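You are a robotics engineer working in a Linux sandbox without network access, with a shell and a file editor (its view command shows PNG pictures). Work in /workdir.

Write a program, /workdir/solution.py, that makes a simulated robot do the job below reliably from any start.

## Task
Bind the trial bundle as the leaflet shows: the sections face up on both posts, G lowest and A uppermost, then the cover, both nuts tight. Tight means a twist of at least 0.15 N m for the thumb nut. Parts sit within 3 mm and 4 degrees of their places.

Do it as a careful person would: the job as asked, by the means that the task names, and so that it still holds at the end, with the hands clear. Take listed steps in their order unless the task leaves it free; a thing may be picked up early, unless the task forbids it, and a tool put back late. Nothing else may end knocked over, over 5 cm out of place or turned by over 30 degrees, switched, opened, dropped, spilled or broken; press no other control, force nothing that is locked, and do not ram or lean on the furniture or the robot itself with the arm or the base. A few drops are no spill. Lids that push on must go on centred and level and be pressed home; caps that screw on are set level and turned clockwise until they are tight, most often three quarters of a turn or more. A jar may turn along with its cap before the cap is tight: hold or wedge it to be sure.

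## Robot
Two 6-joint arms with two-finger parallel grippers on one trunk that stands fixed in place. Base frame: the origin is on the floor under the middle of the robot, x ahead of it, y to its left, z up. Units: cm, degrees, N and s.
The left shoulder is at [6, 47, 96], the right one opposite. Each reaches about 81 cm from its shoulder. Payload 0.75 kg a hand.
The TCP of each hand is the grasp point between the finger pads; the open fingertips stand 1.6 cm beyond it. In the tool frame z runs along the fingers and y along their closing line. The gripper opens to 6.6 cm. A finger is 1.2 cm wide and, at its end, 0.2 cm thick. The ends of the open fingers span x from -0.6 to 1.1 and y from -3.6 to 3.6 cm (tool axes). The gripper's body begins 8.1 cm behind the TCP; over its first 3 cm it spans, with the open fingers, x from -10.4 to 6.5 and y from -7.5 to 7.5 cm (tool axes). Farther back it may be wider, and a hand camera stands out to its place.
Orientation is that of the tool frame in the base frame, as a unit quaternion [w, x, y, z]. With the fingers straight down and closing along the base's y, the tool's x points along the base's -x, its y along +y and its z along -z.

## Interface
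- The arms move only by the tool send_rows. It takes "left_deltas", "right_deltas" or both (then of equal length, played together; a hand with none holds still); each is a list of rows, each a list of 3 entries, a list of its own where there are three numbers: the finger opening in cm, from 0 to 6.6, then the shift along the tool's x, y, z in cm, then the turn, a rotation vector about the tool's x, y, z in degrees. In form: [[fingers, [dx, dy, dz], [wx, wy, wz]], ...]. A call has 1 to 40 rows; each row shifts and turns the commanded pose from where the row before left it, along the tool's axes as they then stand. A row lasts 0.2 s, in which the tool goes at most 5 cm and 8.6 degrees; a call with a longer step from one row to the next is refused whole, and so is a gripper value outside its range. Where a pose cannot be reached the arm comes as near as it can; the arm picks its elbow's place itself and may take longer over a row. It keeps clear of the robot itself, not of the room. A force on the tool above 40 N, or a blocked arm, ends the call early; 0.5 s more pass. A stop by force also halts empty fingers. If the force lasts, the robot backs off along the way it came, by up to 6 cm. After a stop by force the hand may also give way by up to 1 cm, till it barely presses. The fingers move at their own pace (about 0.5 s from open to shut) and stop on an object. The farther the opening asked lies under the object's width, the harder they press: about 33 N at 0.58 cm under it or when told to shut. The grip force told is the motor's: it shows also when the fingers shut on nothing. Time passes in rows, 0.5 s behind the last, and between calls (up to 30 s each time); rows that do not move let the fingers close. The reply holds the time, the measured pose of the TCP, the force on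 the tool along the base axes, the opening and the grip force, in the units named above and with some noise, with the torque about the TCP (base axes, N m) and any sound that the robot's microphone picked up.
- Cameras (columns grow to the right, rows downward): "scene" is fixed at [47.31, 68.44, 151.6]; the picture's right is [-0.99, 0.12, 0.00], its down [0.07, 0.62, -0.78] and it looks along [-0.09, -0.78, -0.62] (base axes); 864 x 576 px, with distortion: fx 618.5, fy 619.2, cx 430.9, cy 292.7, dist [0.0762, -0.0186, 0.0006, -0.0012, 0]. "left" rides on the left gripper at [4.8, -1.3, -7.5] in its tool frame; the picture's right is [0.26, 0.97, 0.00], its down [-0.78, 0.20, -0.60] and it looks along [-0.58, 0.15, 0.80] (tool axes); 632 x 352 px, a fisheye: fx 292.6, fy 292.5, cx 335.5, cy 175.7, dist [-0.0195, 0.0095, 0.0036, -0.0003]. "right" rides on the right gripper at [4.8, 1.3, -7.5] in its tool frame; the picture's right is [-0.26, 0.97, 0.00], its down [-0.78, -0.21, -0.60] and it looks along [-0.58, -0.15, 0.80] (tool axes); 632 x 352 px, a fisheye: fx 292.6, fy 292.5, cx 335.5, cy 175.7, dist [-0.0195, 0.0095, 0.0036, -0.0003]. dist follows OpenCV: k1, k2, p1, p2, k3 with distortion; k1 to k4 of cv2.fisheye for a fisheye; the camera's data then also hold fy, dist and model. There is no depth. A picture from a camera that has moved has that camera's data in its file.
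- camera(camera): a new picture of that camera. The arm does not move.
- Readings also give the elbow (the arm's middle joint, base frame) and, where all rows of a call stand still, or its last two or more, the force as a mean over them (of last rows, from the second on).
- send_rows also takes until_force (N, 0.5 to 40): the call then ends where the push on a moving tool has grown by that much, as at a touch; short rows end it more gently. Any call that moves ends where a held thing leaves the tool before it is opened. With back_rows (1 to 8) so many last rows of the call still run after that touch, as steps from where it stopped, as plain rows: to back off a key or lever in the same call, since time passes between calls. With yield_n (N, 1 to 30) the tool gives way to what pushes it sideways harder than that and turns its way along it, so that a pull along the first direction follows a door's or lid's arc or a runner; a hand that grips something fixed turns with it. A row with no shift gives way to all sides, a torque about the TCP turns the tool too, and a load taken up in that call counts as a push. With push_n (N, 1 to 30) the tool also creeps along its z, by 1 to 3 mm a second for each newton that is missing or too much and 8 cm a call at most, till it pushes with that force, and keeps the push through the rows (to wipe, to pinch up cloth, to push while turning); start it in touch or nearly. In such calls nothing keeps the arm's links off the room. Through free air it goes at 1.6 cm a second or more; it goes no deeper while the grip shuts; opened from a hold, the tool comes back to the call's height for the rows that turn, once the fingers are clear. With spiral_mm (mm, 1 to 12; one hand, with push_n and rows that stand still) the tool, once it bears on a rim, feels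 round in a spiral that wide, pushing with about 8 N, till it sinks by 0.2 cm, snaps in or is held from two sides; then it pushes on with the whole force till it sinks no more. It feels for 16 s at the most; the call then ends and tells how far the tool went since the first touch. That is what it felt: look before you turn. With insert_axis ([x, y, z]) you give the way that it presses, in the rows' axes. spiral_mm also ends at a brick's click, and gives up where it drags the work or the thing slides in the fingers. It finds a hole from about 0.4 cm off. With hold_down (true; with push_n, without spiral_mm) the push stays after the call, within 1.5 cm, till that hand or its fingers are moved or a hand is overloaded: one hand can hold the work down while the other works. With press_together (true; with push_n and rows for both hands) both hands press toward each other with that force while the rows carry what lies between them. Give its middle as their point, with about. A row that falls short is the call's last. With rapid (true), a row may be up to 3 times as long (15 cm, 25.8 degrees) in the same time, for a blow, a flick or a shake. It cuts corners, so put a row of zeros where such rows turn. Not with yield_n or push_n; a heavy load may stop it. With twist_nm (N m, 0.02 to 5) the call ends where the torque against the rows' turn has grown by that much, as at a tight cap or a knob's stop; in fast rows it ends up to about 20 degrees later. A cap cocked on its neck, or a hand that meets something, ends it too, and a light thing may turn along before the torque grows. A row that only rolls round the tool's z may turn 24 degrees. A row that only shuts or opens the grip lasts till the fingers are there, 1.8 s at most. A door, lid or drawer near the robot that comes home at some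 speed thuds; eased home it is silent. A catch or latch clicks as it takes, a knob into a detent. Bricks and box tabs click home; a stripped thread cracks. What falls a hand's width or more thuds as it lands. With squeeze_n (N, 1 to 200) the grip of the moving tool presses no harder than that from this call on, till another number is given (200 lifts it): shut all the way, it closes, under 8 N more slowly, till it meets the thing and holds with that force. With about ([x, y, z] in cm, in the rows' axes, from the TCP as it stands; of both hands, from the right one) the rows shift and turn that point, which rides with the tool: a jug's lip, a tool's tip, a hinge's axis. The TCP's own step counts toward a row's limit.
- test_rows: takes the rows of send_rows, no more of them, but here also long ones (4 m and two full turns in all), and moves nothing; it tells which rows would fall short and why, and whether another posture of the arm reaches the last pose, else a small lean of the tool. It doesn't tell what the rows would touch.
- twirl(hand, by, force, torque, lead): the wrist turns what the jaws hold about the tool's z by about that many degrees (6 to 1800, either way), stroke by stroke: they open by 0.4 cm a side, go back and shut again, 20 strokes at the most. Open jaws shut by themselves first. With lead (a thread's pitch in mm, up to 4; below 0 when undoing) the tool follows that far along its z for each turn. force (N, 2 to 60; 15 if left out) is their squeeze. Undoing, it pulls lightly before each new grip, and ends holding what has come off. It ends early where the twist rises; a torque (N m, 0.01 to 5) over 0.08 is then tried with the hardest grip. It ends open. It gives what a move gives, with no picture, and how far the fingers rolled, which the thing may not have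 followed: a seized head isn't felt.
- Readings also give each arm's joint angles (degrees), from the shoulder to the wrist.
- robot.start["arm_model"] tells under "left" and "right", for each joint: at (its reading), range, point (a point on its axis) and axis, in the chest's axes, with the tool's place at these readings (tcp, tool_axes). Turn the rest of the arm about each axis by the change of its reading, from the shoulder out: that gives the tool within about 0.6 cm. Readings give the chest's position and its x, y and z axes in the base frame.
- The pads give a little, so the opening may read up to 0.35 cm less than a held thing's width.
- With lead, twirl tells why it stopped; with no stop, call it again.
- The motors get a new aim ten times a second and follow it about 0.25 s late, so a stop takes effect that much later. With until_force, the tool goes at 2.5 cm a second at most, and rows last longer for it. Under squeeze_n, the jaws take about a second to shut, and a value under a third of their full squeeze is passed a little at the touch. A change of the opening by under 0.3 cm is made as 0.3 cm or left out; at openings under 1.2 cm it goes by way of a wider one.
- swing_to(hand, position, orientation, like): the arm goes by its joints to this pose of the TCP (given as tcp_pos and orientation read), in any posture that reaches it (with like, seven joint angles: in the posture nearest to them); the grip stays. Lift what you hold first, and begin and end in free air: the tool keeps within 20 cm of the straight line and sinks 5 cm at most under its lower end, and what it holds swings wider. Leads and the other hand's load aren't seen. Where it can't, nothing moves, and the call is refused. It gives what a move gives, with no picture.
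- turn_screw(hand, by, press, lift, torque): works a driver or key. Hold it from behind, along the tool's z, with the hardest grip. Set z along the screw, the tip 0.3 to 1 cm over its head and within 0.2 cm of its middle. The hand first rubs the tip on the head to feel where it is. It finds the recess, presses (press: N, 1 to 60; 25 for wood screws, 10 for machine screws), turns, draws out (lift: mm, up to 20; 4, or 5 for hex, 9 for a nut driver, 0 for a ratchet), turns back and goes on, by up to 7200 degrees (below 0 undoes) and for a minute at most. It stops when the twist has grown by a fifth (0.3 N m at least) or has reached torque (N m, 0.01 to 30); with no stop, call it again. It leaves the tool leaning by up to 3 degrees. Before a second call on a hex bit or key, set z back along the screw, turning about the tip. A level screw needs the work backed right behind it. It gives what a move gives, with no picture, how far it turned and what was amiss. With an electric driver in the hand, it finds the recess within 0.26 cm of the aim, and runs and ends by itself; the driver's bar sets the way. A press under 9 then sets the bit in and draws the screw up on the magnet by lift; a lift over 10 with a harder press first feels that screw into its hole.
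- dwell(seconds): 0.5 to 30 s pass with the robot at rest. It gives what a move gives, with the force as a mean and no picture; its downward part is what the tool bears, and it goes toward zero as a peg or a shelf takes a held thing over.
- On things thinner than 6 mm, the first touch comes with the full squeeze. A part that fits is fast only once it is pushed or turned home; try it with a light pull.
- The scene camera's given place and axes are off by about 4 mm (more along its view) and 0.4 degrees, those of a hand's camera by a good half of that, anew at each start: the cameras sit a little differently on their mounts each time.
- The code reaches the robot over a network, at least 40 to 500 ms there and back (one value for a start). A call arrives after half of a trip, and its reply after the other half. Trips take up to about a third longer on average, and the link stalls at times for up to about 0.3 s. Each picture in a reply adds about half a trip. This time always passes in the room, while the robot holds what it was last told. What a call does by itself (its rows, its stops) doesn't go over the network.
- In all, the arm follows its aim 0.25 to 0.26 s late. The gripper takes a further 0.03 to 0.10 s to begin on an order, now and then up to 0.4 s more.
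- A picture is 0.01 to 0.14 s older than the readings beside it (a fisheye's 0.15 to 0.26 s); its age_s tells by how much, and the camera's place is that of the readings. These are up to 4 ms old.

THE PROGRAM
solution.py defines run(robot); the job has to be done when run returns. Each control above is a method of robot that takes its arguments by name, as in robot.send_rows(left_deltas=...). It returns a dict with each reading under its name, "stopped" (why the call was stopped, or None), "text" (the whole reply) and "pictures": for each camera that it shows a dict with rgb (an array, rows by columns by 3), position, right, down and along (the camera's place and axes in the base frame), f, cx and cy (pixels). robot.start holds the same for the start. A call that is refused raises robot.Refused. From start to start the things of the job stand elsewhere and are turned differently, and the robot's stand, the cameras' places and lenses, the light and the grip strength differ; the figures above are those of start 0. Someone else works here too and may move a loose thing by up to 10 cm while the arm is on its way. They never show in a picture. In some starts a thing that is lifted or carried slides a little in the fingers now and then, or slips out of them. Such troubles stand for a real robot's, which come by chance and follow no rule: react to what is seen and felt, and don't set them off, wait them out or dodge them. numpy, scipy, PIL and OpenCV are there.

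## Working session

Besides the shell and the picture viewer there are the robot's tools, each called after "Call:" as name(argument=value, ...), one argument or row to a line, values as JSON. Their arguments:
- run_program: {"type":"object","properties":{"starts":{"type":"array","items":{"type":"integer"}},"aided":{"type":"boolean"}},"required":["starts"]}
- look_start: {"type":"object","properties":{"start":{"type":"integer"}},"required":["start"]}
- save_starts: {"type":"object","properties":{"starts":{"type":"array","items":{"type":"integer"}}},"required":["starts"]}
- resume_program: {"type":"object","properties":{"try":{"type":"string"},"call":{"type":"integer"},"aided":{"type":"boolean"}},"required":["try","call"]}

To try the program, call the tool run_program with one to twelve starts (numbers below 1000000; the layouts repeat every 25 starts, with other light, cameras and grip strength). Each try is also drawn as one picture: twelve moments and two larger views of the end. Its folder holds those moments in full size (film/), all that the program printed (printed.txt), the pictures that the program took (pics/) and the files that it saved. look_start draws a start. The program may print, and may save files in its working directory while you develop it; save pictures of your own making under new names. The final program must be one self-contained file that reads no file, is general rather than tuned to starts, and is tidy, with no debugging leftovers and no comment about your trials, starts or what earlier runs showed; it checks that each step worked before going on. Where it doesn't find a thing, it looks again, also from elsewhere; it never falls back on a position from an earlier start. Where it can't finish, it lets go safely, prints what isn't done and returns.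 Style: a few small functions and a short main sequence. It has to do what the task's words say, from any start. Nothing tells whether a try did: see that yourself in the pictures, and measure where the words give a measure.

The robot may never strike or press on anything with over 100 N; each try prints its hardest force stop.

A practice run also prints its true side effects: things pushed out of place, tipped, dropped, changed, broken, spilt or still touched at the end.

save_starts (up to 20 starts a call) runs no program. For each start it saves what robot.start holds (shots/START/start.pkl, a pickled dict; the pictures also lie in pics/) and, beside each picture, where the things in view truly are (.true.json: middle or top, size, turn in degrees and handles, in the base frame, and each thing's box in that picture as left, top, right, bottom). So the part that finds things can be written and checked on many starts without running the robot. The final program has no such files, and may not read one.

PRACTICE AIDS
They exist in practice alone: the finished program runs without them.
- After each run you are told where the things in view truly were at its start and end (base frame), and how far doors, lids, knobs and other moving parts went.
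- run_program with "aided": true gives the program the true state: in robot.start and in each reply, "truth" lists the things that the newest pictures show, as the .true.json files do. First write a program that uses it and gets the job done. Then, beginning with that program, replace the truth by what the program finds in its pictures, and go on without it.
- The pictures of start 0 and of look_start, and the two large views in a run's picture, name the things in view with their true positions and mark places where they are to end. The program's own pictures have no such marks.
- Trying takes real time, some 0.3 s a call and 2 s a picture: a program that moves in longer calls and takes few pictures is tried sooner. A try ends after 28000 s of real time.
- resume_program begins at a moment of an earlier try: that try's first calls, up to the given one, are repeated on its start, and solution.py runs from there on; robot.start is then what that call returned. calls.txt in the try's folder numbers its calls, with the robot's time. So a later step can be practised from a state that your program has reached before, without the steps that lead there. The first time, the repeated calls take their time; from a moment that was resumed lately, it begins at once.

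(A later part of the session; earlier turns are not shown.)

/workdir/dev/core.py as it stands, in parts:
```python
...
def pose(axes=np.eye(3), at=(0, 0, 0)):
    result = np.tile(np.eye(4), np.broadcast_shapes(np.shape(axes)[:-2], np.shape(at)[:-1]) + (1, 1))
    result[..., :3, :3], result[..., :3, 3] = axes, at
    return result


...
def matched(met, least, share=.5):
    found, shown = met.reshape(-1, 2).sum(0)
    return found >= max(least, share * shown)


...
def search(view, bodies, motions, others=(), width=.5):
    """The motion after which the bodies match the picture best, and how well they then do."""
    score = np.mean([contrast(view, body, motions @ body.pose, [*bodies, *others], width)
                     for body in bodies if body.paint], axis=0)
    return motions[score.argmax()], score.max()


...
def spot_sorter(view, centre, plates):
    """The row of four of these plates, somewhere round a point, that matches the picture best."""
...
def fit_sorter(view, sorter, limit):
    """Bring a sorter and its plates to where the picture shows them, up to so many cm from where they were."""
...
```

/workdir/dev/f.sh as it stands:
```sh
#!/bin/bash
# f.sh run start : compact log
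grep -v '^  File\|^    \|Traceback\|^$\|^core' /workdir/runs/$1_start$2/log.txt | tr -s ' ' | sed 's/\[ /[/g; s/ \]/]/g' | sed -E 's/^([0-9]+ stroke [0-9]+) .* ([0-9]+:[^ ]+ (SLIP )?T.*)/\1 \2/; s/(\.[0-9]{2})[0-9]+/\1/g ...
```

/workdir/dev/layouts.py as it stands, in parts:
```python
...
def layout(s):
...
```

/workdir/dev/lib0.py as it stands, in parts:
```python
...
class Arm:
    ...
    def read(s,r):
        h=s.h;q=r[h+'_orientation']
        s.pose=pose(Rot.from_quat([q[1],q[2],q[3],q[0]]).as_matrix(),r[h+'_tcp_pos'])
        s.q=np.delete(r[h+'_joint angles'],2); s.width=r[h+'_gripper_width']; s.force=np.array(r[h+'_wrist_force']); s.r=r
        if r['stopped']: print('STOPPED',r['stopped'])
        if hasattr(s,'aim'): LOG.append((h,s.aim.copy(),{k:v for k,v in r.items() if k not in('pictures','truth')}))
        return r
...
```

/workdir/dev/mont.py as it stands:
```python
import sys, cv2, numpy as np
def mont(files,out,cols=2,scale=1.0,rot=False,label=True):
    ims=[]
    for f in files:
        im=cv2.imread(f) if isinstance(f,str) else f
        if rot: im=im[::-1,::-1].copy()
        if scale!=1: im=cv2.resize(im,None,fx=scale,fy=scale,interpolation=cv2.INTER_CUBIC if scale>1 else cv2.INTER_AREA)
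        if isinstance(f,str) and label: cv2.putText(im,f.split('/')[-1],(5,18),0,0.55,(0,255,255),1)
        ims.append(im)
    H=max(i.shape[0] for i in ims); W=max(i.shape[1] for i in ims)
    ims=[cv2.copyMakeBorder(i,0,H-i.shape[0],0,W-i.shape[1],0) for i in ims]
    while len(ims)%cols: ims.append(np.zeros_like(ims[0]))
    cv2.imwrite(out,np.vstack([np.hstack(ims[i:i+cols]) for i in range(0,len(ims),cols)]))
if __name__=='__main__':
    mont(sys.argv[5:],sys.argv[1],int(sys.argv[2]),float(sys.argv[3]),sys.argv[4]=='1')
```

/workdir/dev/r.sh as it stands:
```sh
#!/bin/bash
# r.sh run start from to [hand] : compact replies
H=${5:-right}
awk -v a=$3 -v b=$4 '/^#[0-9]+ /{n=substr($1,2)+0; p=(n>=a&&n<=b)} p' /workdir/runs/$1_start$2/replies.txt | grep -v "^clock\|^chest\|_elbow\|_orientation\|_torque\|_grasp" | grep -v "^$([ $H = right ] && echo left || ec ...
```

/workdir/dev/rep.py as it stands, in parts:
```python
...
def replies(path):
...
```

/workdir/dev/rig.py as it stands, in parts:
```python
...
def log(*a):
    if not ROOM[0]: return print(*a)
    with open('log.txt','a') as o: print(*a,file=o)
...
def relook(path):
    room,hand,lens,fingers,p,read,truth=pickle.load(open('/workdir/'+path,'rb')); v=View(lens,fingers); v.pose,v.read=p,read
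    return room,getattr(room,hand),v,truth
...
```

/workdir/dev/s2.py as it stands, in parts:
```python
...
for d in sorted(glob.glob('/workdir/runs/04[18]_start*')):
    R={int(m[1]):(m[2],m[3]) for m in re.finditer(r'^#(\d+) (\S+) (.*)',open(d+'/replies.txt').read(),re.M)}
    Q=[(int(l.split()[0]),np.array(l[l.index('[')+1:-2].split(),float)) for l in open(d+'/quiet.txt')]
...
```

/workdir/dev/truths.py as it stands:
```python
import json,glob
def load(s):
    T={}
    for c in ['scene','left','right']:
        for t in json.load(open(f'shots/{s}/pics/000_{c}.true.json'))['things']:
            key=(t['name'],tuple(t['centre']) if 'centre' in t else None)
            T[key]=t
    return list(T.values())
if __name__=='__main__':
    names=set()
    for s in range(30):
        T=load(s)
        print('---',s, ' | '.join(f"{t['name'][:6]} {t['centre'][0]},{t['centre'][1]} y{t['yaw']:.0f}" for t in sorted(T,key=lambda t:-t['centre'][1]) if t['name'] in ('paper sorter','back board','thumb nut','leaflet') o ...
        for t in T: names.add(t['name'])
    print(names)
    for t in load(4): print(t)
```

View /workdir/view/a.png

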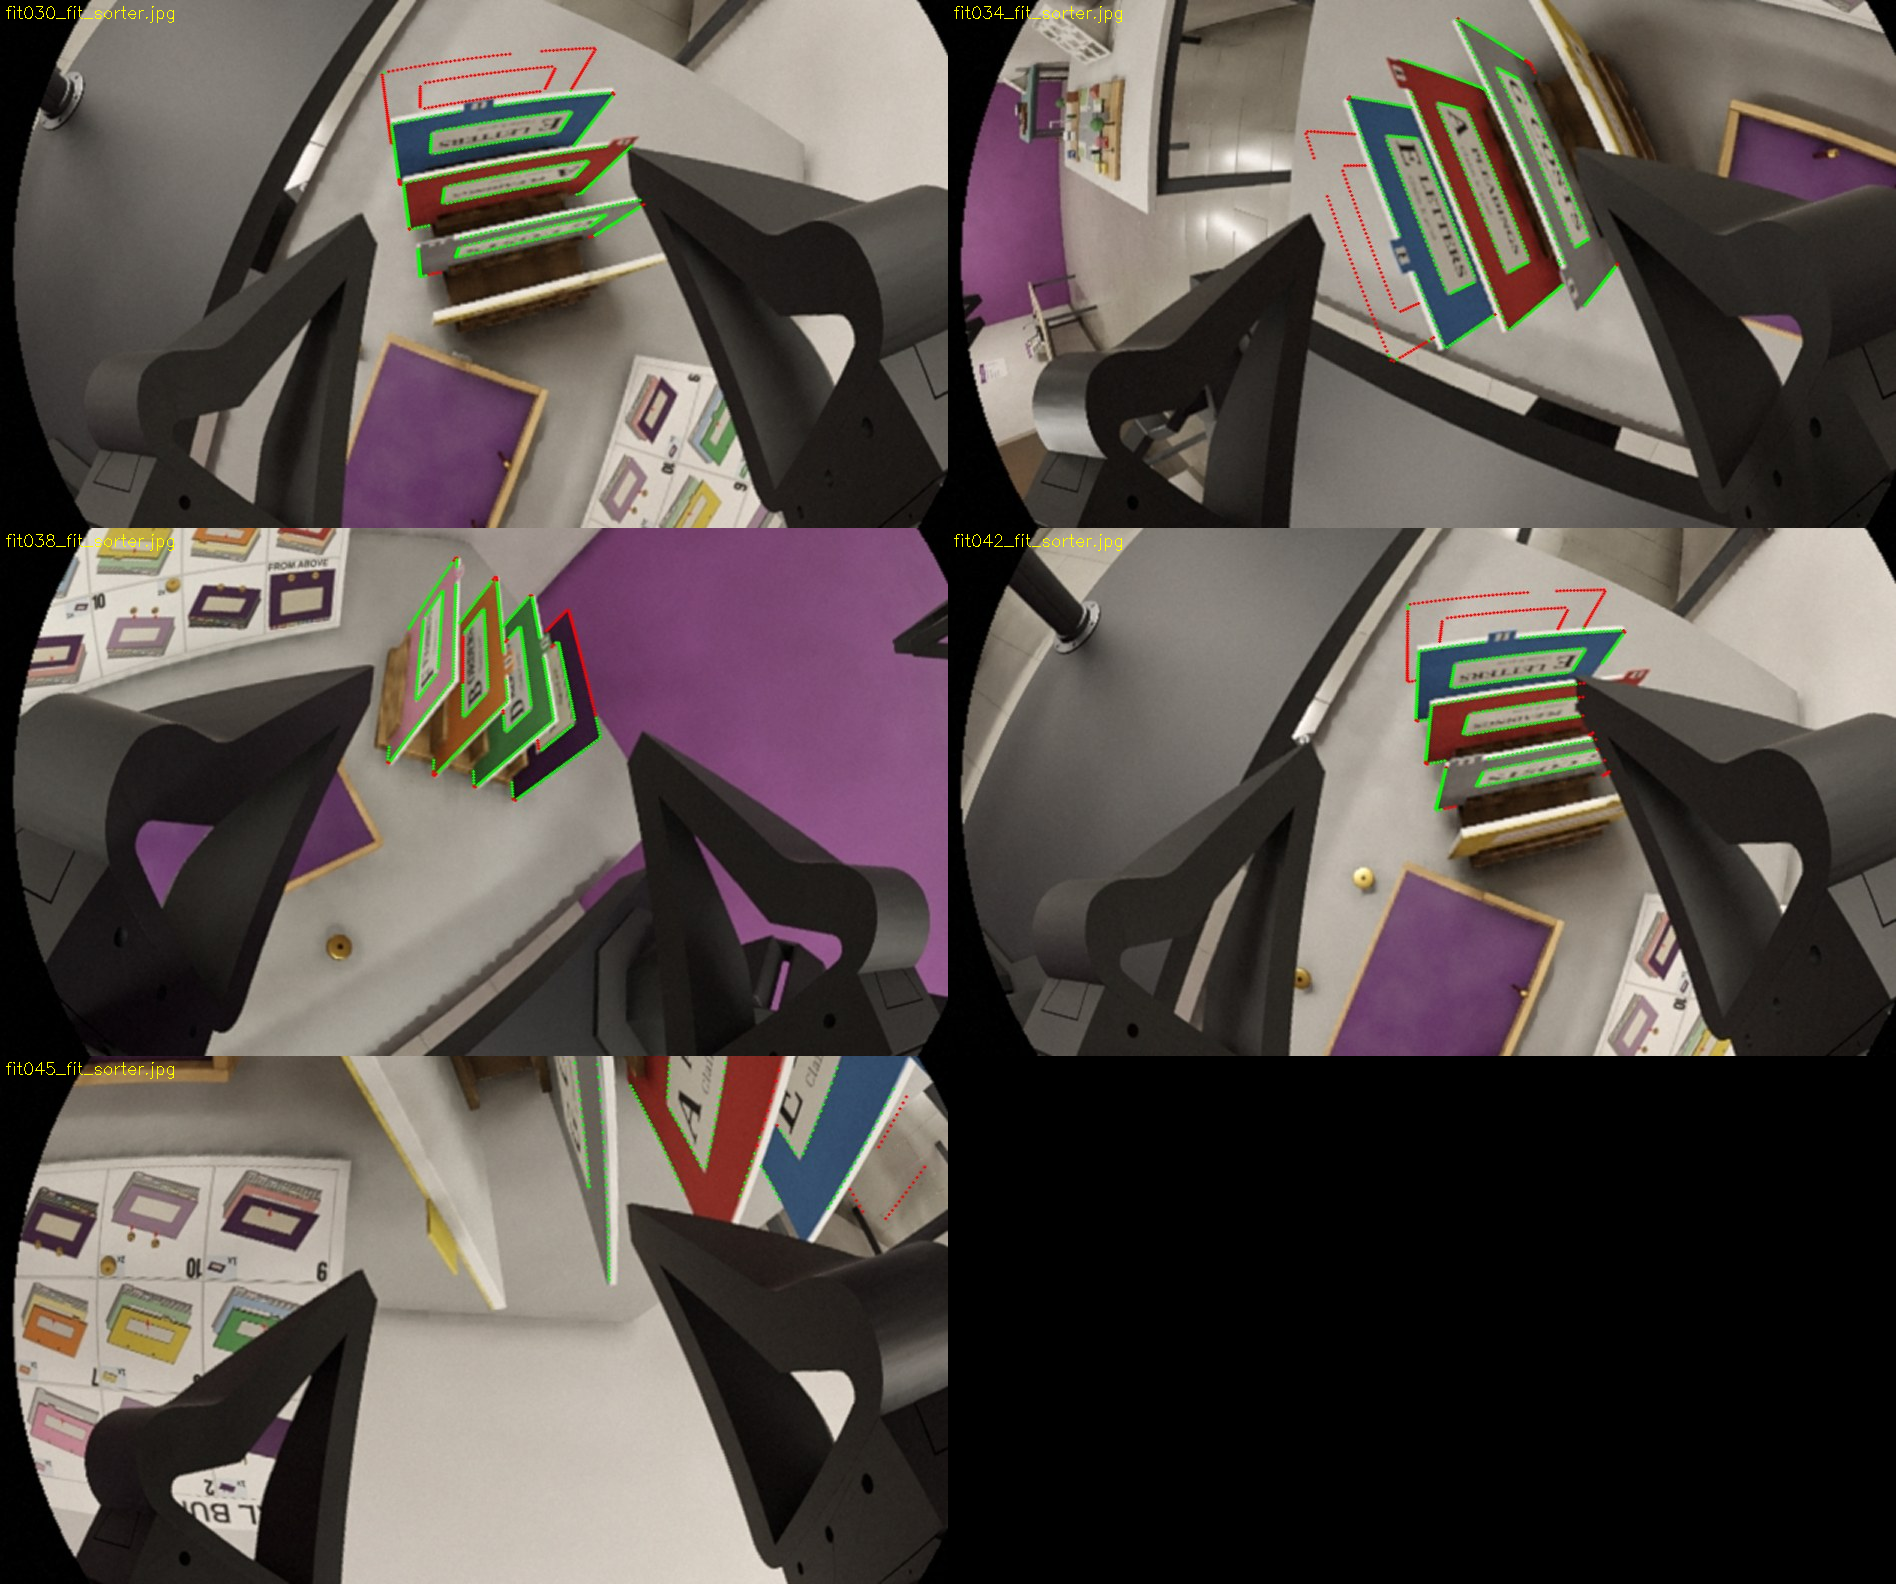

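```bash
cd /workdir && cat dev/layouts.py dev/ed.py dev/j3.py | head -70; ls -d runs/04[0-9]_* | wc -l; du -sh runs; df -h . | tail -1
```

```text
import sys; sys.path.insert(0,'/workdir/dev')
import os; os.chdir('/workdir')
from truths import load
JIG={0:(53.5,-10),11:(53.5,-20),13:(48.5,-10),20:(38.5,-15),22:(43.5,-20),23:(48.5,-15)}
LET={'costs':'G','exhibits':'F','letters':'E','reports':'D','statements':'C','orders':'B','pleadings':'A','front':'V'}
def layout(s):
    T=load(s); d={'nuts':[],'plates':{}}
    for t in T:
        n=t['name'].split()[0]
        if n in LET: d['plates'][LET[n]]=(t['centre'][0],t['centre'][1],t['yaw'])
        if n=='back': d['jig']=tuple(t['centre'][:2])
        if n=='thumb': d['nuts'].append(tuple(t['centre'][:2]))
        if n=='leaflet': d['leaflet']=(t['centre'],t['yaw'],t['size'],t['tilt'])
    if 'jig' not in d: d['jig']=JIG[s%25]
    if s==0: d['nuts']=layout(25)['nuts']
    return d
def sub(path,a,b,count=1):
    path='/workdir/src/'+path if '/' not in path else path
    s=open(path).read(); assert s.count(a)==count,(path,a,s.count(a)); open(path,'w').write(s.replace(a,b))
import os; os.environ['OMP_NUM_THREADS']=os.environ['OPENBLAS_NUM_THREADS']='1'
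from t3 import *
ims=[]
for s in 15,217,440:
    r=Fake(s); room=Room(r); view=View(r.start['pictures']['scene']); middle=room.jig.pose
    motions = about(middle, spread(22, .8), spread(40, .8), [0], [0], [0], spread(12, 4))
    room.put_jig(search(view, [room.jig, *room.stack], motions, width=.6)[0] @ middle); p=view.pose
    register(room,view,1.5); print(twist(inv(p)@view.pose))
    ims.append(overlay(view,[room.jig,*room.stack,room.posts],crop=(place(room.jig.pose,[-6,0,0]),200)))
mont(ims,'/workdir/view/j3.png',3)
66
17G	runs
/dev/vda        252G   19G   63G  24% /
```

```bash
cd /workdir && ls runs/049_start519/*61[0-9]* runs/049_start519/*62[0-9]*; dev/r.sh 049 519 612 630; grep "^6[12]" runs/049_start519/quiet.txt; grep -h " seat " runs/04[89]_start*/log.txt runs/04[01]_start*/log.txt | sed 's/T\[.*//' | tr -d '[]' | awk '{printf "%.2f %.2f\n", sqrt($3*$3+$4*$4), $5}' | sort -n | tail -22 | tr '\n' ';'
```

```text
runs/049_start519/fit616_sight_post.jpg
runs/049_start519/look616.pkl
runs/049_start519/look628.pkl

#612 follow<glide  {deltas: 4} p: [60.15 -38.02 80.48] F: [10.1 0.5 -4.5] w: 2.01 J: [4.2 43.3 0.0 74.9 18.0 53.3 -64.1] right joints allow a turn about the tools z of: [240.0 -110.0] 
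#613 follow<travel  {deltas: 14} p: [59.55 -15.81 91.43] F: [-12.4 -6.3 -0.3] w: 2.01 J: [30.0 47.3 0.0 45.5 0.7 70.0 1.3] right joints allow a turn about the tools z of: [170.0 -170.0] 
#614 follow<glide  {deltas: 2} p: [60.02 -15.55 87.85] F: [-12.1 -6.9 0.0] w: 2.01 J: [30.0 51.2 0.0 44.7 0.7 68.0 1.6] right joints allow a turn about the tools z of: [170.0 -170.0] 
#615 look<look<seat_nut dwell {seconds: 0.5} p: [60.08 -15.56 87.81] F: [-12.7 -7.4 -0.7] mean force: [-12.01 -6.72 -0.25] w: 2.01 J: [30.0 51.4 0.0 44.6 0.7 67.9 1.6] 
#616 look<look<seat_nut camera {camera: right} taken 
#617 follow<settle  {deltas: 2} p: [59.33 -15.06 89.85] F: [13.9 8.2 0.5] w: 2.01 J: [30.5 47.6 0.0 48.0 1.5 66.5 0.7] right joints allow a turn about the tools z of: [170.0 -170.0] 
#618 follow<settle  {deltas: 5} p: [59.64 -15.94 87.57] F: [-1.4 0.2 5.7] w: 2.01 J: [29.8 48.6 0.0 50.5 0.8 63.7 1.4] right joints allow a turn about the tools z of: [170.0 -170.0] 
#619 follow<settle  {deltas: 2} p: [59.26 -15.02 89.87] F: [2.1 0.6 -4.2] w: 2.01 J: [30.6 47.3 0.0 48.7 1.2 65.9 1.0] right joints allow a turn about the tools z of: [170.0 -170.0] 
#620 follow<settle  {deltas: 5} p: [59.74 -15.97 87.83] F: [3.7 1.6 2.1] w: 2.01 J: [29.9 47.9 0.0 51.4 0.4 62.6 1.4] right joints allow a turn about the tools z of: [170.0 -170.0] 
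#621 follow<settle  {deltas: 2} p: [59.3 -15.16 90.01] F: [0.5 0.5 -3.2] w: 2.01 J: [30.5 46.7 0.0 49.7 1.4 65.1 1.0] right joints allow a turn about the tools z of: [170.0 -170.0] 
#622 follow<settle  {deltas: 5} p: [59.74 -15.88 88.19] F: [3.2 2.2 2.6] w: 2.01 J: [29.9 47.6 0.0 51.5 0.5 62.5 1.6] right joints allow a turn about the tools z of: [170.0 -170.0] 
#623 follow<settle  {deltas: 2} p: [59.31 -15.14 89.99] F: [6.4 2.8 -3.7] w: 2.01 J: [30.4 47.0 0.0 49.0 1.4 65.7 0.7] right joints allow a turn about the tools z of: [170.0 -170.0] 
#624 follow<settle  {deltas: 5} p: [59.66 -15.98 87.81] F: [2.2 1.6 2.4] w: 2.01 J: [29.9 47.7 0.0 52.0 0.3 62.2 1.9] right joints allow a turn about the tools z of: [170.0 -170.0] 
#625 follow<glide  {deltas: 4} p: [59.91 -15.87 87.6] F: [-2.1 -2.1 4.3] w: 2.01 J: [29.9 47.9 0.0 52.0 0.3 61.3 1.9] right joints allow a turn about the tools z of: [170.0 -170.0] 
#626 rub_down<seat_nut  {deltas: 2 push_n: 8 spiral_mm: 4 insert_axis: [0.32283463780149896 -0.015621643280165382 0.9463264557734832]} p: [60.42 -15.4 87.07] F: [-9.5 -5.7 -1.7] mean force: [0.92 0.24
#627 look<look<seat_nut dwell {seconds: 0.5} p: [60.42 -15.4 87.07] F: [-7.1 -4.1 -1.6] mean force: [-7.02 -3.97 -1.32] w: 2.01 J: [30.1 49.4 0.0 50.6 0.2 60.4 1.9] 
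#628 look<look<seat_nut camera {camera: right} taken 
#629 grip<release_nut  {deltas: 2 squeeze_n: 200} p: [60.39 -15.32 87.24] F: [10.7 7.3 -1.2] w: 3.53 J: [30.1 48.8 0.0 51.5 0.5 59.4 1.5] right joints allow a turn about the tools z of: [170.0 -170.0]
#630 follow<glide  {deltas: 3} p: [59.06 -16.02 92.7] F: [11.0 6.7 0.4] w: 3.53 J: [30.1 40.7 0.0 56.3 0.6 60.7 1.3] right joints allow a turn about the tools z of: [170.0 -170.0] 

618 settle [ 0.11  0.1  -0.59]
620 settle [ 0.25  0.08 -0.33]
622 settle [0.26 0.17 0.03]
624 settle [ 0.17  0.07 -0.35]
0.28 -0.65;0.28 -0.88;0.29 -0.66;0.33 -1.05;0.35 -0.70;0.35 -1.06;0.39 -0.61;0.43 -0.83;0.55 -0.06;0.59 -0.96;0.71 -0.39;0.76 -1.11;0.83 -0.40;0.86 -0.99;0.99 -0.25;1.04 -0.88;1.05 -0.42;1.33 -1.11;1.41 -1.15;1.46 -0.93;4.81 -1.15;4.91 -1.08;
```

```bash
cd /workdir && cat > dev/se1.py <<'E'
import re,glob,sys,numpy as np
N=0
for d in sorted(sum((glob.glob(f'/workdir/runs/{r}_start*') for r in sys.argv[1:]),[])):
    try: L=open(d+'/log.txt').read().split('\n')
    except: continue
    Q=open(d+'/quiet.txt').read().split('\n')[:-1]
    for i,l in enumerate(L):
        if ' seat ' in l:
            N+=1;n=int(l.split()[0])
            off=np.array(re.search(r'\[(.*?)\]',l)[1].split(),float)
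            if np.hypot(*off[:2])>.3 or off[2]>-.5:
                rub=[k for k in L[max(0,i-4):i] if 'RUB' in k]
                post=[k for k in L[max(0,i-6):i] if ' post ' in k]
                nxt=[k for k in L[i+1:i+5] if ' nut ' in k][:1]
                st=[q.split('settle')[1] for q in Q if n-12<int(q.split()[0])<n]
                f=lambda s:re.sub(r'\s+',' ',s)
                print(d[14:],n,off,f(' '.join(re.findall(r'T\[.*',l)))[-40:],'| rub',[f(r)[-22:] for r in rub][-1:],'| set',len(st),f(st[-1]),'| next',[f(k)[-22:] for k in nxt])
print(N)
E
python3 dev/se1.py 038 040 041 048 049
```

```text
038_start1 452 [-0.05  0.04 -0.12] T[54.9, -29.0][85.3, 86.7] y-9 t2 | rub [] | set 4  [-0.17 -0.02 -0.03] | next ['5][86.6, 88.0] y-10 t0']
038_start1 467 [ 0.17 -0.01 -0.09] T[55.2, -29.0][85.4, 86.7] y-9 t1 | rub [] | set 4  [ 0. -0.1 0.16] | next ['.3][86.4, 87.7] y-9 t1']
038_start1 607 [ 0.25 -0.2  -0.11] T[55.0, -21.1][85.4, 86.7] y-132 t0 | rub [] | set 4  [ 0.01 -0.24 -0.01] | next ['][86.3, 87.6] y-131 t1']
038_start1 622 [ 0.21  0.02 -0.28] T[54.9, -20.9][85.3, 86.7] y-130 t3 | rub [] | set 4  [ 0.11 -0. 0.04] | next ['][86.3, 87.6] y-130 t1']
038_start1 637 [ 0.25 -0.12 -0.09] T[55.1, -21.0][85.4, 86.8] y-130 t2 | rub [] | set 4  [-0.03 -0.2 -0.07] | next ['6][87.2, 88.5] y155 t1']
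038_start13 466 [-0.11 -0.11 -0.19] T[54.4, -14.2][85.4, 86.7] y-38 t0 | rub [] | set 4  [-0.26 -0.18 -0.64] | next ['3][86.5, 87.8] y-38 t0']
038_start13 481 [-0.13  0.12 -0.19] T[54.5, -14.0][85.4, 86.8] y-39 t2 | rub [] | set 4  [-0.21 0.04 -0.24] | next ['4][86.5, 87.9] y-38 t1']
038_start13 496 [-0.11 -0.14 -0.23] T[54.5, -14.2][85.4, 86.8] y-39 t2 | rub [] | set 4  [-0.15 -0.12 -0.07] | next ['8][87.2, 88.5] y-23 t1']
038_start13 543 [-0.21 -0.12 -0.29] T[54.5, -14.2][85.3, 86.8] y6 t4 | rub [] | set 4  [-0.18 -0.09 -0.27] | next ['3.5][86.1, 87.8] y7 t6']
038_start13 577 [-0.09 -0.09 -0.21] T[54.6, -14.1][85.4, 86.7] y143 t1 | rub [] | set 4  [-0.06 -0.11 -0.01] | next ['5][86.3, 87.6] y143 t1']
038_start13 842 [-0.08 -0.51 -0.18] T[54.7, -6.4][85.4, 86.7] y-6 t0 | rub [] | set 4  [-0.09 -0.51 -0.48] | next ['.3][86.5, 87.9] y-6 t1']
038_start13 857 [-0.22 -0.05 -0.17] T[54.5, -6.0][85.4, 86.7] y-8 t1 | rub [] | set 4  [-0.17 -0.04 -0.16] | next ['.5][86.0, 87.4] y-9 t1']
038_start13 872 [-0.26 -0.29 -0.23] T[54.4, -6.3][85.2, 86.9] y-25 t7 | rub [] | set 4  [-0.28 -0.3 -0.35] | next ['0.1][86.7, 88.0] y5 t1']
038_start6 464 [ 0.23  0.05 -0.11] T[55.0, -29.0][85.4, 86.8] y-65 t1 | rub [] | set 2  [0.05 0.04 0.05] | next ['5][86.3, 87.8] y-64 t2']
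038_start7 593 [ 0.25  0.26 -0.14] T[49.9, -20.8][85.4, 86.8] y115 t3 | rub [] | set 4  [ 0.02 0.14 -0.15] | next ['7][86.6, 87.9] y115 t1']
038_start8 615 [-0.01  0.21 -0.16] T[54.7, -10.8][85.4, 86.8] y-131 t1 | rub [] | set 4  [-0.13 0.12 0.04] | next ['][86.6, 87.9] y-131 t1']
040_start16 595 [ 0.24  0.25 -1.06] T[49.7, -15.9][84.8, 86.1] y-38 t0 | rub ['ro [-0.02, 0.2, -0.79]'] | set 3  [ 0.06 -0.02 -0. ] | next ['9][84.8, 86.1] y-38 t0']
040_start20 498 [-0.03  0.18 -0.11] T[45.5, -18.0][84.0, 86.4] y-81 t23 | rub ['ro [0.08, 0.23, -0.66]'] | set 4  [-0.02 -0.04 0.03] | next ['6][85.9, 87.3] y-83 t2']
040_start25 722 [ 0.5   0.7  -0.99] T[59.7, -5.9][84.8, 86.1] y-159 t0 | rub ['ro [0.28, 0.47, -0.58]'] | set 4  [-0.12 -0.05 0.19] | next ['][86.6, 88.1] y-157 t4']
040_start25 740 [ 0.5   0.32 -0.96] T[59.7, -6.1][85.2, 87.1] y-154 t15 | rub ['ro [0.16, 0.08, -0.51]'] | set 4  [0.09 0.05 0.05] | next ['[86.8, 88.7] y-155 t16']
041_start50 452 [ 0.69  0.31 -1.11] T[59.8, -14.0][84.8, 86.1] y-173 t0 | rub [' fro [0.52, 0.3, -0.7]'] | set 3  [ 0. -0.05 0.09] | next ['][84.8, 86.1] y-173 t0']
041_start51 488 [ 1.11  0.73 -1.11] T[55.8, -28.4][84.4, 85.7] y-7 t2 | rub ['ro [0.36, 0.61, -1.11]'] | set 3  [ 0.02 -0.02 -0.04] | next ['.2][86.1, 87.5] y-7 t2']
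041_start51 626 [-0.3  -0.18 -0.7 ] T[54.6, -21.0][84.8, 86.1] y-127 t0 | rub [' [-0.44, -0.42, -0.68]'] | set 4  [-0.09 0.11 -0.04] | next ['][84.8, 86.1] y-127 t0']
048_start300 734 [ 0.34  0.26 -0.83] T[59.8, -5.9][84.8, 86.1] y-172 t0 | rub [] | set 2  [0.02 0.02 0.03] | next ['9][84.8, 86.1] y176 t0']
048_start301 549 [ 1.27  0.61 -1.15] T[56.1, -28.5][84.2, 85.9] y-7 t8 | rub ['ro [0.66, 0.62, -1.02]'] | set 4  [ 0.05 -0.04 0.13] | next ['.0][86.5, 87.8] y-7 t0']
048_start301 694 [ 0.17  1.03 -0.88] T[55.5, -19.7][84.3, 85.7] y-128 t2 | rub ['ro [0.21, 1.19, -1.15]'] | set 4  [ 0.03 -0.06 0.04] | next ['][86.1, 87.6] y-128 t3']
048_start310 457 [ 0.6  -0.38 -0.39] T[51.4, -24.1][83.8, 86.8] y-121 t43 | rub [] | set 4  [ 0.15 0.02 -0.09] | next ['[85.5, 87.7] y-126 t19']
048_start310 475 [ 0.08  1.05 -0.42] T[50.1, -22.9][85.2, 86.9] y-126 t7 | rub [] | set 4  [-0.08 0.02 -0.03] | next ['][86.5, 88.2] y-127 t8']
048_start310 489 [ 0.19  0.97 -0.25] T[50.1, -23.0][85.2, 86.9] y-127 t7 | rub [] | set 2  [-0. 0.02 0.01] | next ['7][87.1, 88.8] y173 t8']
049_start500 691 [ 0.54 -0.09 -0.06] T[60.4, -6.1][85.3, 86.8] y-158 t2 | rub [] | set 4  [ 0.05 -0.01 0.01] | next ['][86.0, 87.4] y-158 t2']
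049_start501 461 [-0.38  0.08 -0.61] T[54.6, -29.0][84.8, 86.1] y-9 t0 | rub [' [-0.62, -0.02, -0.72]'] | set 4  [0.02 0.08 0.07] | next ['.0][84.8, 86.1] y-9 t0']
049_start508 477 [ 0.31  0.1  -1.05] T[54.7, -19.1][84.8, 86.1] y9 t0 | rub ['fro [0.02, 0.0, -0.65]'] | set 2  [-0.03 -0.03 -0.06] | next ['9.1][84.8, 86.1] y9 t0']
049_start511 692 [-1.04 -1.02 -0.93] 0 t26 T[59.8, -23.9][84.3, 85.6] y-58 t0 | rub [] | set 4  [-0.67 -0.41 -0.96] | next ['9][84.3, 85.6] y-58 t0']
049_start511 710 [-4.31 -2.13 -1.15] T[55.5, -18.0][84.3, 85.7] y-39 t2 | rub [] | set 4  [-4.05 -2.19 -1.61] | next ['9][84.3, 85.6] y-58 t0']
049_start511 728 [-4.26 -2.44 -1.08] 37 t1 T[59.8, -23.9][84.3, 85.6] y-58 t0 | rub [] | set 4  [-4.09 -2.26 -1.48] | next ['.1][86.4, 87.9] y82 t4']
049_start519 628 [ 0.65  0.51 -0.4 ] T[60.8, -15.3][84.8, 86.4] y-37 t8 | rub ['ro [0.44, 0.41, -0.57]'] | set 4  [ 0.17 0.07 -0.35] | next ['][84.0, 86.4] y-38 t26']
136
```

```bash
cd /workdir && cat > dev/so1.py <<'E'
"""spot_sorter on all saved survey looks"""
import os; os.environ['OMP_NUM_THREADS']=os.environ['OPENBLAS_NUM_THREADS']='1'
import sys,glob,re; sys.path.insert(0,'/workdir/dev')
from rig import *
from layouts import layout
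from multiprocessing import Pool
def one(a):
    d,n=a; room,arm,view,truth=relook(f'{d}/look{n:03d}.pkl'); L=layout(int(d.split('start')[1])%25)['plates']
    missing=[p for p in room.plates if not any(p in s.plates for s in room.sorters)]
    centre=np.mean([p.pose[:3,3] for p in missing if abs(p.pose[2,3]-76.7)<.5 and abs(p.pose[:3,2]@missing[0].pose[:3,2]-1)<1e-4],axis=0); centre[2]=74
    s=spot_sorter(view,centre,missing); met=core.fit_sorter(view,s,2)
    err=[norm(p.pose[:2,3]-L[p.name[-1].replace('r','V')][:2]) for p in s.plates if p.name[-1].replace('r','V') in L]
    return d[5:],n,''.join(p.name[-1] for p in s.plates),met.ravel().tolist(),round(max(err),1),[bool(matched(m,25)) for m in met]
if __name__=='__main__':
    J=[]
    for d in sorted(sum((glob.glob(f'runs/{r}_start*') for r in sys.argv[1:]),[])):
        if os.path.exists(d+'/replies.txt'):
            m=re.search(r'survey at call (\d+)',open(d+'/log.txt').read())
            J+=[(d,int(n)) for n in re.findall(r'#(\d+) look<look<front_view camera',open(d+'/replies.txt').read()) if m and int(n)<=int(m[1])]
    R=Pool(2).map(one,J); print(len(R))
    for r in R:
        if not all(r[-1]) or r[-2]>1.5: print(*r[:-1])
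E
time python3 dev/so1.py 047 048 049
```

```text
72
047_start205 37 rDBF [64, 133, 96, 124, 101, 133, 214, 214] 0.9
047_start205 40 rDBF [38, 125, 54, 88, 77, 113, 209, 214] 1.0
047_start205 44 rDBF [43, 126, 90, 90, 82, 86, 214, 214] 1.0
047_start205 48 rDBF [39, 122, 92, 120, 83, 119, 212, 214] 0.9
047_start213 34 rEAG [1, 161, 131, 170, 186, 191, 209, 213] 83.9
047_start213 37 EABC [102, 131, 110, 140, 130, 189, 162, 176] 59.2
047_start220 38 rDBF [23, 59, 31, 31, 76, 78, 214, 214] 0.8
048_start304 30 FEAG [0, 190, 192, 201, 209, 211, 195, 202] 65.1
048_start304 34 CEAG [1, 126, 175, 177, 206, 206, 194, 199] 21.3
048_start304 42 CEAG [0, 155, 182, 186, 144, 147, 134, 139] 21.3
048_start307 34 rDBF [67, 135, 117, 121, 125, 134, 210, 212] 1.7
048_start309 33 rDBF [30, 87, 88, 89, 95, 99, 212, 214] 0.2
048_start319 33 rDBF [39, 89, 92, 94, 98, 104, 215, 215] 0.9
048_start320 34 rDBF [25, 62, 33, 34, 84, 85, 214, 214] 0.5
049_start504 30 FEAG [2, 191, 193, 201, 210, 212, 197, 205] 65.0
049_start504 34 BEAG [4, 125, 174, 177, 207, 207, 197, 207] 68.7
049_start508 34 rDBF [39, 103, 98, 114, 108, 134, 212, 212] 0.4
049_start515 29 FEAG [0, 157, 194, 198, 178, 181, 169, 177] 61.9
049_start519 33 rDBF [41, 90, 93, 94, 98, 104, 215, 215] 0.6
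real	1m7.532s
user	2m10.458s
sys	0m2.457s
```

```bash
cd /workdir && cat runs/047_start213/log.txt runs/047_start213/printed.txt | head; python3 dev/mont.py view/a.png 2 1 0 $(ls runs/047_start213/fit0[2-4]*fit_sorter* | head -4); dev/r.sh 049 511 678 712 | cut -c1-170 | grep -v look; dev/f.sh 049 511 | grep -A32 "== n0"
```

```text
31 anchor [-1.16 -0.99  0.    0.    0.    0.62] [54.54 -9.78 80.2   0.    0.    0.62]
== survey at call 41 cpu 18
find 7 False True [ 55.6 -10.2   0. ]
find 10 True True [55.6 -9.4  0. ]
DONE [54.54 -9.78  0.62] [-0.03 -0.25 -0.16  0.41  1.    6.46  0.06  0.1 ] [ 1.11  0.1   0.04 -2.3  -0.41 -0.3  -0.01 -0.04] [array([40.48, 20.82]), array([ 52.94, -42.16])]

#678 follow<glide  {deltas: 2} p: [59.63 -16.21 87.75] F: [-9.6 -5.9 -0.8] w: 2.11 J: [30.3 48.1 0.0 51.1 -1.5 63.6 -0.3] right joints allow a turn about the tools z of: 
#681 follow<settle  {deltas: 2} p: [59.43 -17.27 89.45] F: [12.3 6.2 -1.3] w: 2.11 J: [29.8 44.7 0.0 54.4 -2.4 63.0 0.5] right joints allow a turn about the tools z of: [
#682 follow<settle  {deltas: 5} p: [58.73 -16.81 87.11] F: [1.6 0.3 2.7] w: 2.08 J: [30.2 45.5 0.0 57.3 -1.6 60.0 -0.1] right joints allow a turn about the tools z of: [1
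#683 follow<settle  {deltas: 2} p: [59.02 -17.29 88.66] F: [-0.6 0.0 -5.2] w: 2.05 J: [29.9 45.4 0.0 54.3 -2.3 63.9 0.2] right joints allow a turn about the tools z of: [
#684 follow<settle  {deltas: 4} p: [58.6 -16.73 86.76] F: [-4.5 -3.7 1.5] w: 2.05 J: [30.4 46.2 0.0 56.4 -1.6 61.0 -0.4] right joints allow a turn about the tools z of: [
#685 follow<settle  {deltas: 2} p: [59.08 -17.25 88.58] F: [0.0 0.2 -4.0] w: 2.05 J: [29.8 45.3 0.0 54.6 -2.0 63.3 0.1] right joints allow a turn about the tools z of: [1
#686 follow<settle  {deltas: 3} p: [58.66 -16.75 86.77] F: [-1.8 -2.4 3.6] w: 2.05 J: [30.3 46.1 0.0 56.6 -1.3 60.7 -0.6] right joints allow a turn about the tools z of: 
#687 follow<settle  {deltas: 2} p: [58.99 -17.27 88.38] F: [-1.2 -0.8 -3.8] w: 2.05 J: [29.8 45.5 0.0 54.7 -1.9 63.4 0.2] right joints allow a turn about the tools z of: 
#688 follow<settle  {deltas: 3} p: [58.64 -16.69 86.77] F: [-4.8 -3.7 5.9] w: 2.05 J: [30.3 46.3 0.0 56.2 -1.3 61.1 -0.3] right joints allow a turn about the tools z of: 
#689 follow<glide  {deltas: 2} p: [58.45 -16.74 86.25] F: [-0.4 -1.0 6.5] w: 2.02 J: [30.3 46.1 0.0 57.6 -1.2 59.9 -0.6] right joints allow a turn about the tools z of: [
#690 rub_down<seat_nut  {deltas: 2 push_n: 8 spiral_mm: 4 insert_axis: [0.2831334215904682 0.02382942642194643 0.9587844512792619]} p: [58.15 -17.41 85.99] F: [-10.7 -7.8
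#693 follow<glide  {deltas: 3} p: [58.0 -16.72 87.31] F: [-3.0 -1.7 -3.0] w: 2.02 J: [30.6 45.7 0.0 56.0 -1.1 63.3 -0.6] right joints allow a turn about the tools z of: [
#694 resume<travel<seat_nut swing_to {hand: right position: [58.116535213934824 -16.33054132580958 88.22329387248105] orientation: [0.13360705542896884 -0.272849889444170
#695 follow<travel  {deltas: 7} p: [55.39 -18.64 89.31] F: [0.7 1.6 1.1] w: 2.02 J: [30.4 63.2 0.0 17.2 -1.5 105.6 -0.4] right joints allow a turn about the tools z of: [
#696 follow<glide  {deltas: 2} p: [55.69 -18.41 86.03] F: [2.0 0.9 6.4] w: 2.02 J: [30.4 67.2 0.0 15.7 -1.5 104.1 -0.6] right joints allow a turn about the tools z of: [1
#699 follow<settle  {deltas: 2} p: [56.13 -19.0 88.56] F: [1.2 2.0 -3.9] w: 2.02 J: [30.0 64.8 0.0 15.5 -2.4 105.0 -1.2] right joints allow a turn about the tools z of: [
#700 follow<settle  {deltas: 5} p: [55.7 -18.36 86.03] F: [-5.5 -3.3 3.1] w: 2.02 J: [30.5 67.2 0.0 15.6 -1.6 104.1 -0.4] right joints allow a turn about the tools z of: 
#701 follow<settle  {deltas: 2} p: [55.9 -19.08 87.95] F: [0.9 0.5 -3.9] w: 2.02 J: [29.9 65.6 0.0 15.2 -2.1 105.6 -1.2] right joints allow a turn about the tools z of: [
#702 follow<settle  {deltas: 4} p: [55.56 -18.47 86.04] F: [-4.5 -4.2 4.4] w: 2.02 J: [30.4 67.3 0.0 15.5 -1.5 104.6 -0.4] right joints allow a turn about the tools z of:
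#703 follow<settle  {deltas: 2} p: [55.96 -18.93 88.68] F: [-1.1 -0.6 -2.7] w: 2.02 J: [30.0 65.0 0.0 14.9 -2.1 105.7 -0.9] right joints allow a turn about the tools z of
#704 follow<settle  {deltas: 5} p: [55.53 -18.46 86.15] F: [-4.3 -3.1 5.4] w: 2.02 J: [30.5 68.2 0.0 13.4 -1.6 105.8 -0.2] right joints allow a turn about the tools z of:
#705 follow<settle  {deltas: 2} p: [56.34 -18.77 89.12] F: [2.2 2.4 -2.8] w: 2.02 J: [30.0 65.4 0.0 13.2 -2.1 105.6 -1.3] right joints allow a turn about the tools z of: 
#706 follow<settle  {deltas: 6} p: [55.79 -18.13 86.04] F: [-7.1 -4.0 0.7] w: 2.02 J: [30.5 66.5 0.0 17.0 -1.2 102.6 -0.5] right joints allow a turn about the tools z of:
#707 follow<glide  {deltas: 2} p: [55.79 -18.19 85.99] F: [9.8 6.3 8.9] w: 2.02 J: [30.4 65.8 0.0 18.4 -1.2 101.9 -0.4] right joints allow a turn about the tools z of: [1
#708 rub_down<seat_nut  {deltas: 2 push_n: 8 spiral_mm: 4 insert_axis: [-0.1051257819180055 0.020881148463165473 0.9942396831825752]} p: [55.55 -18.1 86.03] F: [-7.3 -6.3
#711 follow<glide  {deltas: 3} p: [54.86 -17.83 87.83] F: [-2.2 -2.0 -1.2] w: 2.02 J: [31.2 66.1 0.0 14.6 -1.2 106.6 0.6] right joints allow a turn about the tools z of: 
#712 resume<travel<seat_nut swing_to {hand: right position: [54.807606734730726 -17.766366673656503 88.68613689287034] orientation: [-0.05424672272945577 -0.2609355367866

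== n0 at call 661 cpu 55
665 spots [0.93] [43.52 -14.79 74.]
665 nut 0 [53 54] [43.54 -14.74 73.98] [0. 0. 1.] 
665 pinch right [357.98 -19.65 -0.05] 1.72 0.48 [46.85 38.22 96.39 -26.21 35.08 69.08]
669 spots [0.47] [43.27 -14.54 74.]
669 nut 0 [52 54] [43.65 -14.79 73.96] [0. -0. 1.] T[43.2, -14.7][74.0, 75.3] y-59 t0
674 closed [0.14 -0.09 0.02]
675 grip 2.14 [0.13 -0.09 0.02 0.24 0.47 -0.13]
680 nut 0 [39 39] [60.46 -15.97 86.02] [0.01 0.01 1.] T[60.0, -15.9][86.0, 87.3] y-28 t1
680 post 1 [53 64 15 19 0 0] [0.06 0.01 0.13]
692 nut 8 [25 34] [59.03 -17.09 84.65] [-0.32 -0.19 0.93] T[58.4, -17.2][84.0, 86.5] y-40 t26 T[59.8, -23.9][84.3, 85.6] y-58 t0
692 seat [-1.04 -1.02 -0.93] T[58.4, -17.2][84.0, 86.5] y-40 t26 T[59.8, -23.9][84.3, 85.6] y-58 t0
698 nut 0 [27 35] [56.01 -18.36 84.48] [0.02 0.01 1.] T[55.7, -18.4][84.3, 85.7] y-38 t3 T[59.8, -23.9][84.3, 85.6] y-58 t0
698 post 9 [27 94 3 11 0 0] [0.14 0.19 0.21]
710 nut 0 [27 34] [55.85 -18.02 84.51] [0.03 0.01 1.] T[55.5, -18.0][84.3, 85.7] y-39 t2
710 seat [-4.31 -2.13 -1.15] T[55.5, -18.0][84.3, 85.7] y-39 t2
716 nut 0 [31 38] [56.35 -18.21 84.71] [0. -0. 1.] T[56.2, -18.0][84.6, 86.1] y-38 t3 T[59.8, -23.9][84.3, 85.6] y-58 t0
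716 post 7 [72 97 12 12 0 0] [-0.1 -0.05 0.07]
728 nut 0 [27 35] [55.65 -18.57 84.44] [0.05 0.03 1.] T[55.5, -18.4][84.3, 85.7] y-37 t1 T[59.8, -23.9][84.3, 85.6] y-58 t0
728 seat [-4.26 -2.44 -1.08] T[55.5, -18.4][84.3, 85.7] y-37 t1 T[59.8, -23.9][84.3, 85.6] y-58 t0
733 nut 0 [27 37] [51.95 -20.18 86.62] [0.01 0.01 1.] T[51.6, -20.1][86.4, 87.9] y82 t4
738 pinch right [44.36 -17.83 -0.] 3.66 0.40 [28.45 30.52 86.4 6.71 46.07 -19.86]
741 spots [0.96] [52.01 -20.06 84.2]
741 nut 0 [53 54] [52.04 -20.11 84.21] [0. -0. 1.] T[51.6, -20.1][84.3, 85.6] y82 t0
744 closed [0. -0.04 -0.]
745 grip 2.18 [-0.03 0.04 0.05 -0.07 0.08 -0.21]
750 nut 0 [36 43] [60.6 -15.63 85.86] [0.01 0. 1.] T[60.2, -15.6][85.6, 87.0] y65 t2
750 post 9 [15 53 8 19 0 0] [0.18 0.09 0.16]
760 nut 0 [35 37] [60.28 -15.93 84.79] [0. 0. 1.] T[59.8, -15.9][84.8, 86.1] y52 t0
760 seat [0.09 0.06 -0.82] T[59.8, -15.9][84.8, 86.1] y52 t0
762 strokes -32 [450 330]
767 nut 0 [50 54] [60.18 -16. 84.9] [0. -0. 1.] T[59.8, -16.0][84.8, 86.1] y55 t0
771 stroke 120 120:0.21/0.1/2.02 T[59.7, -15.9][84.8, 86.1] y-54 t0
```

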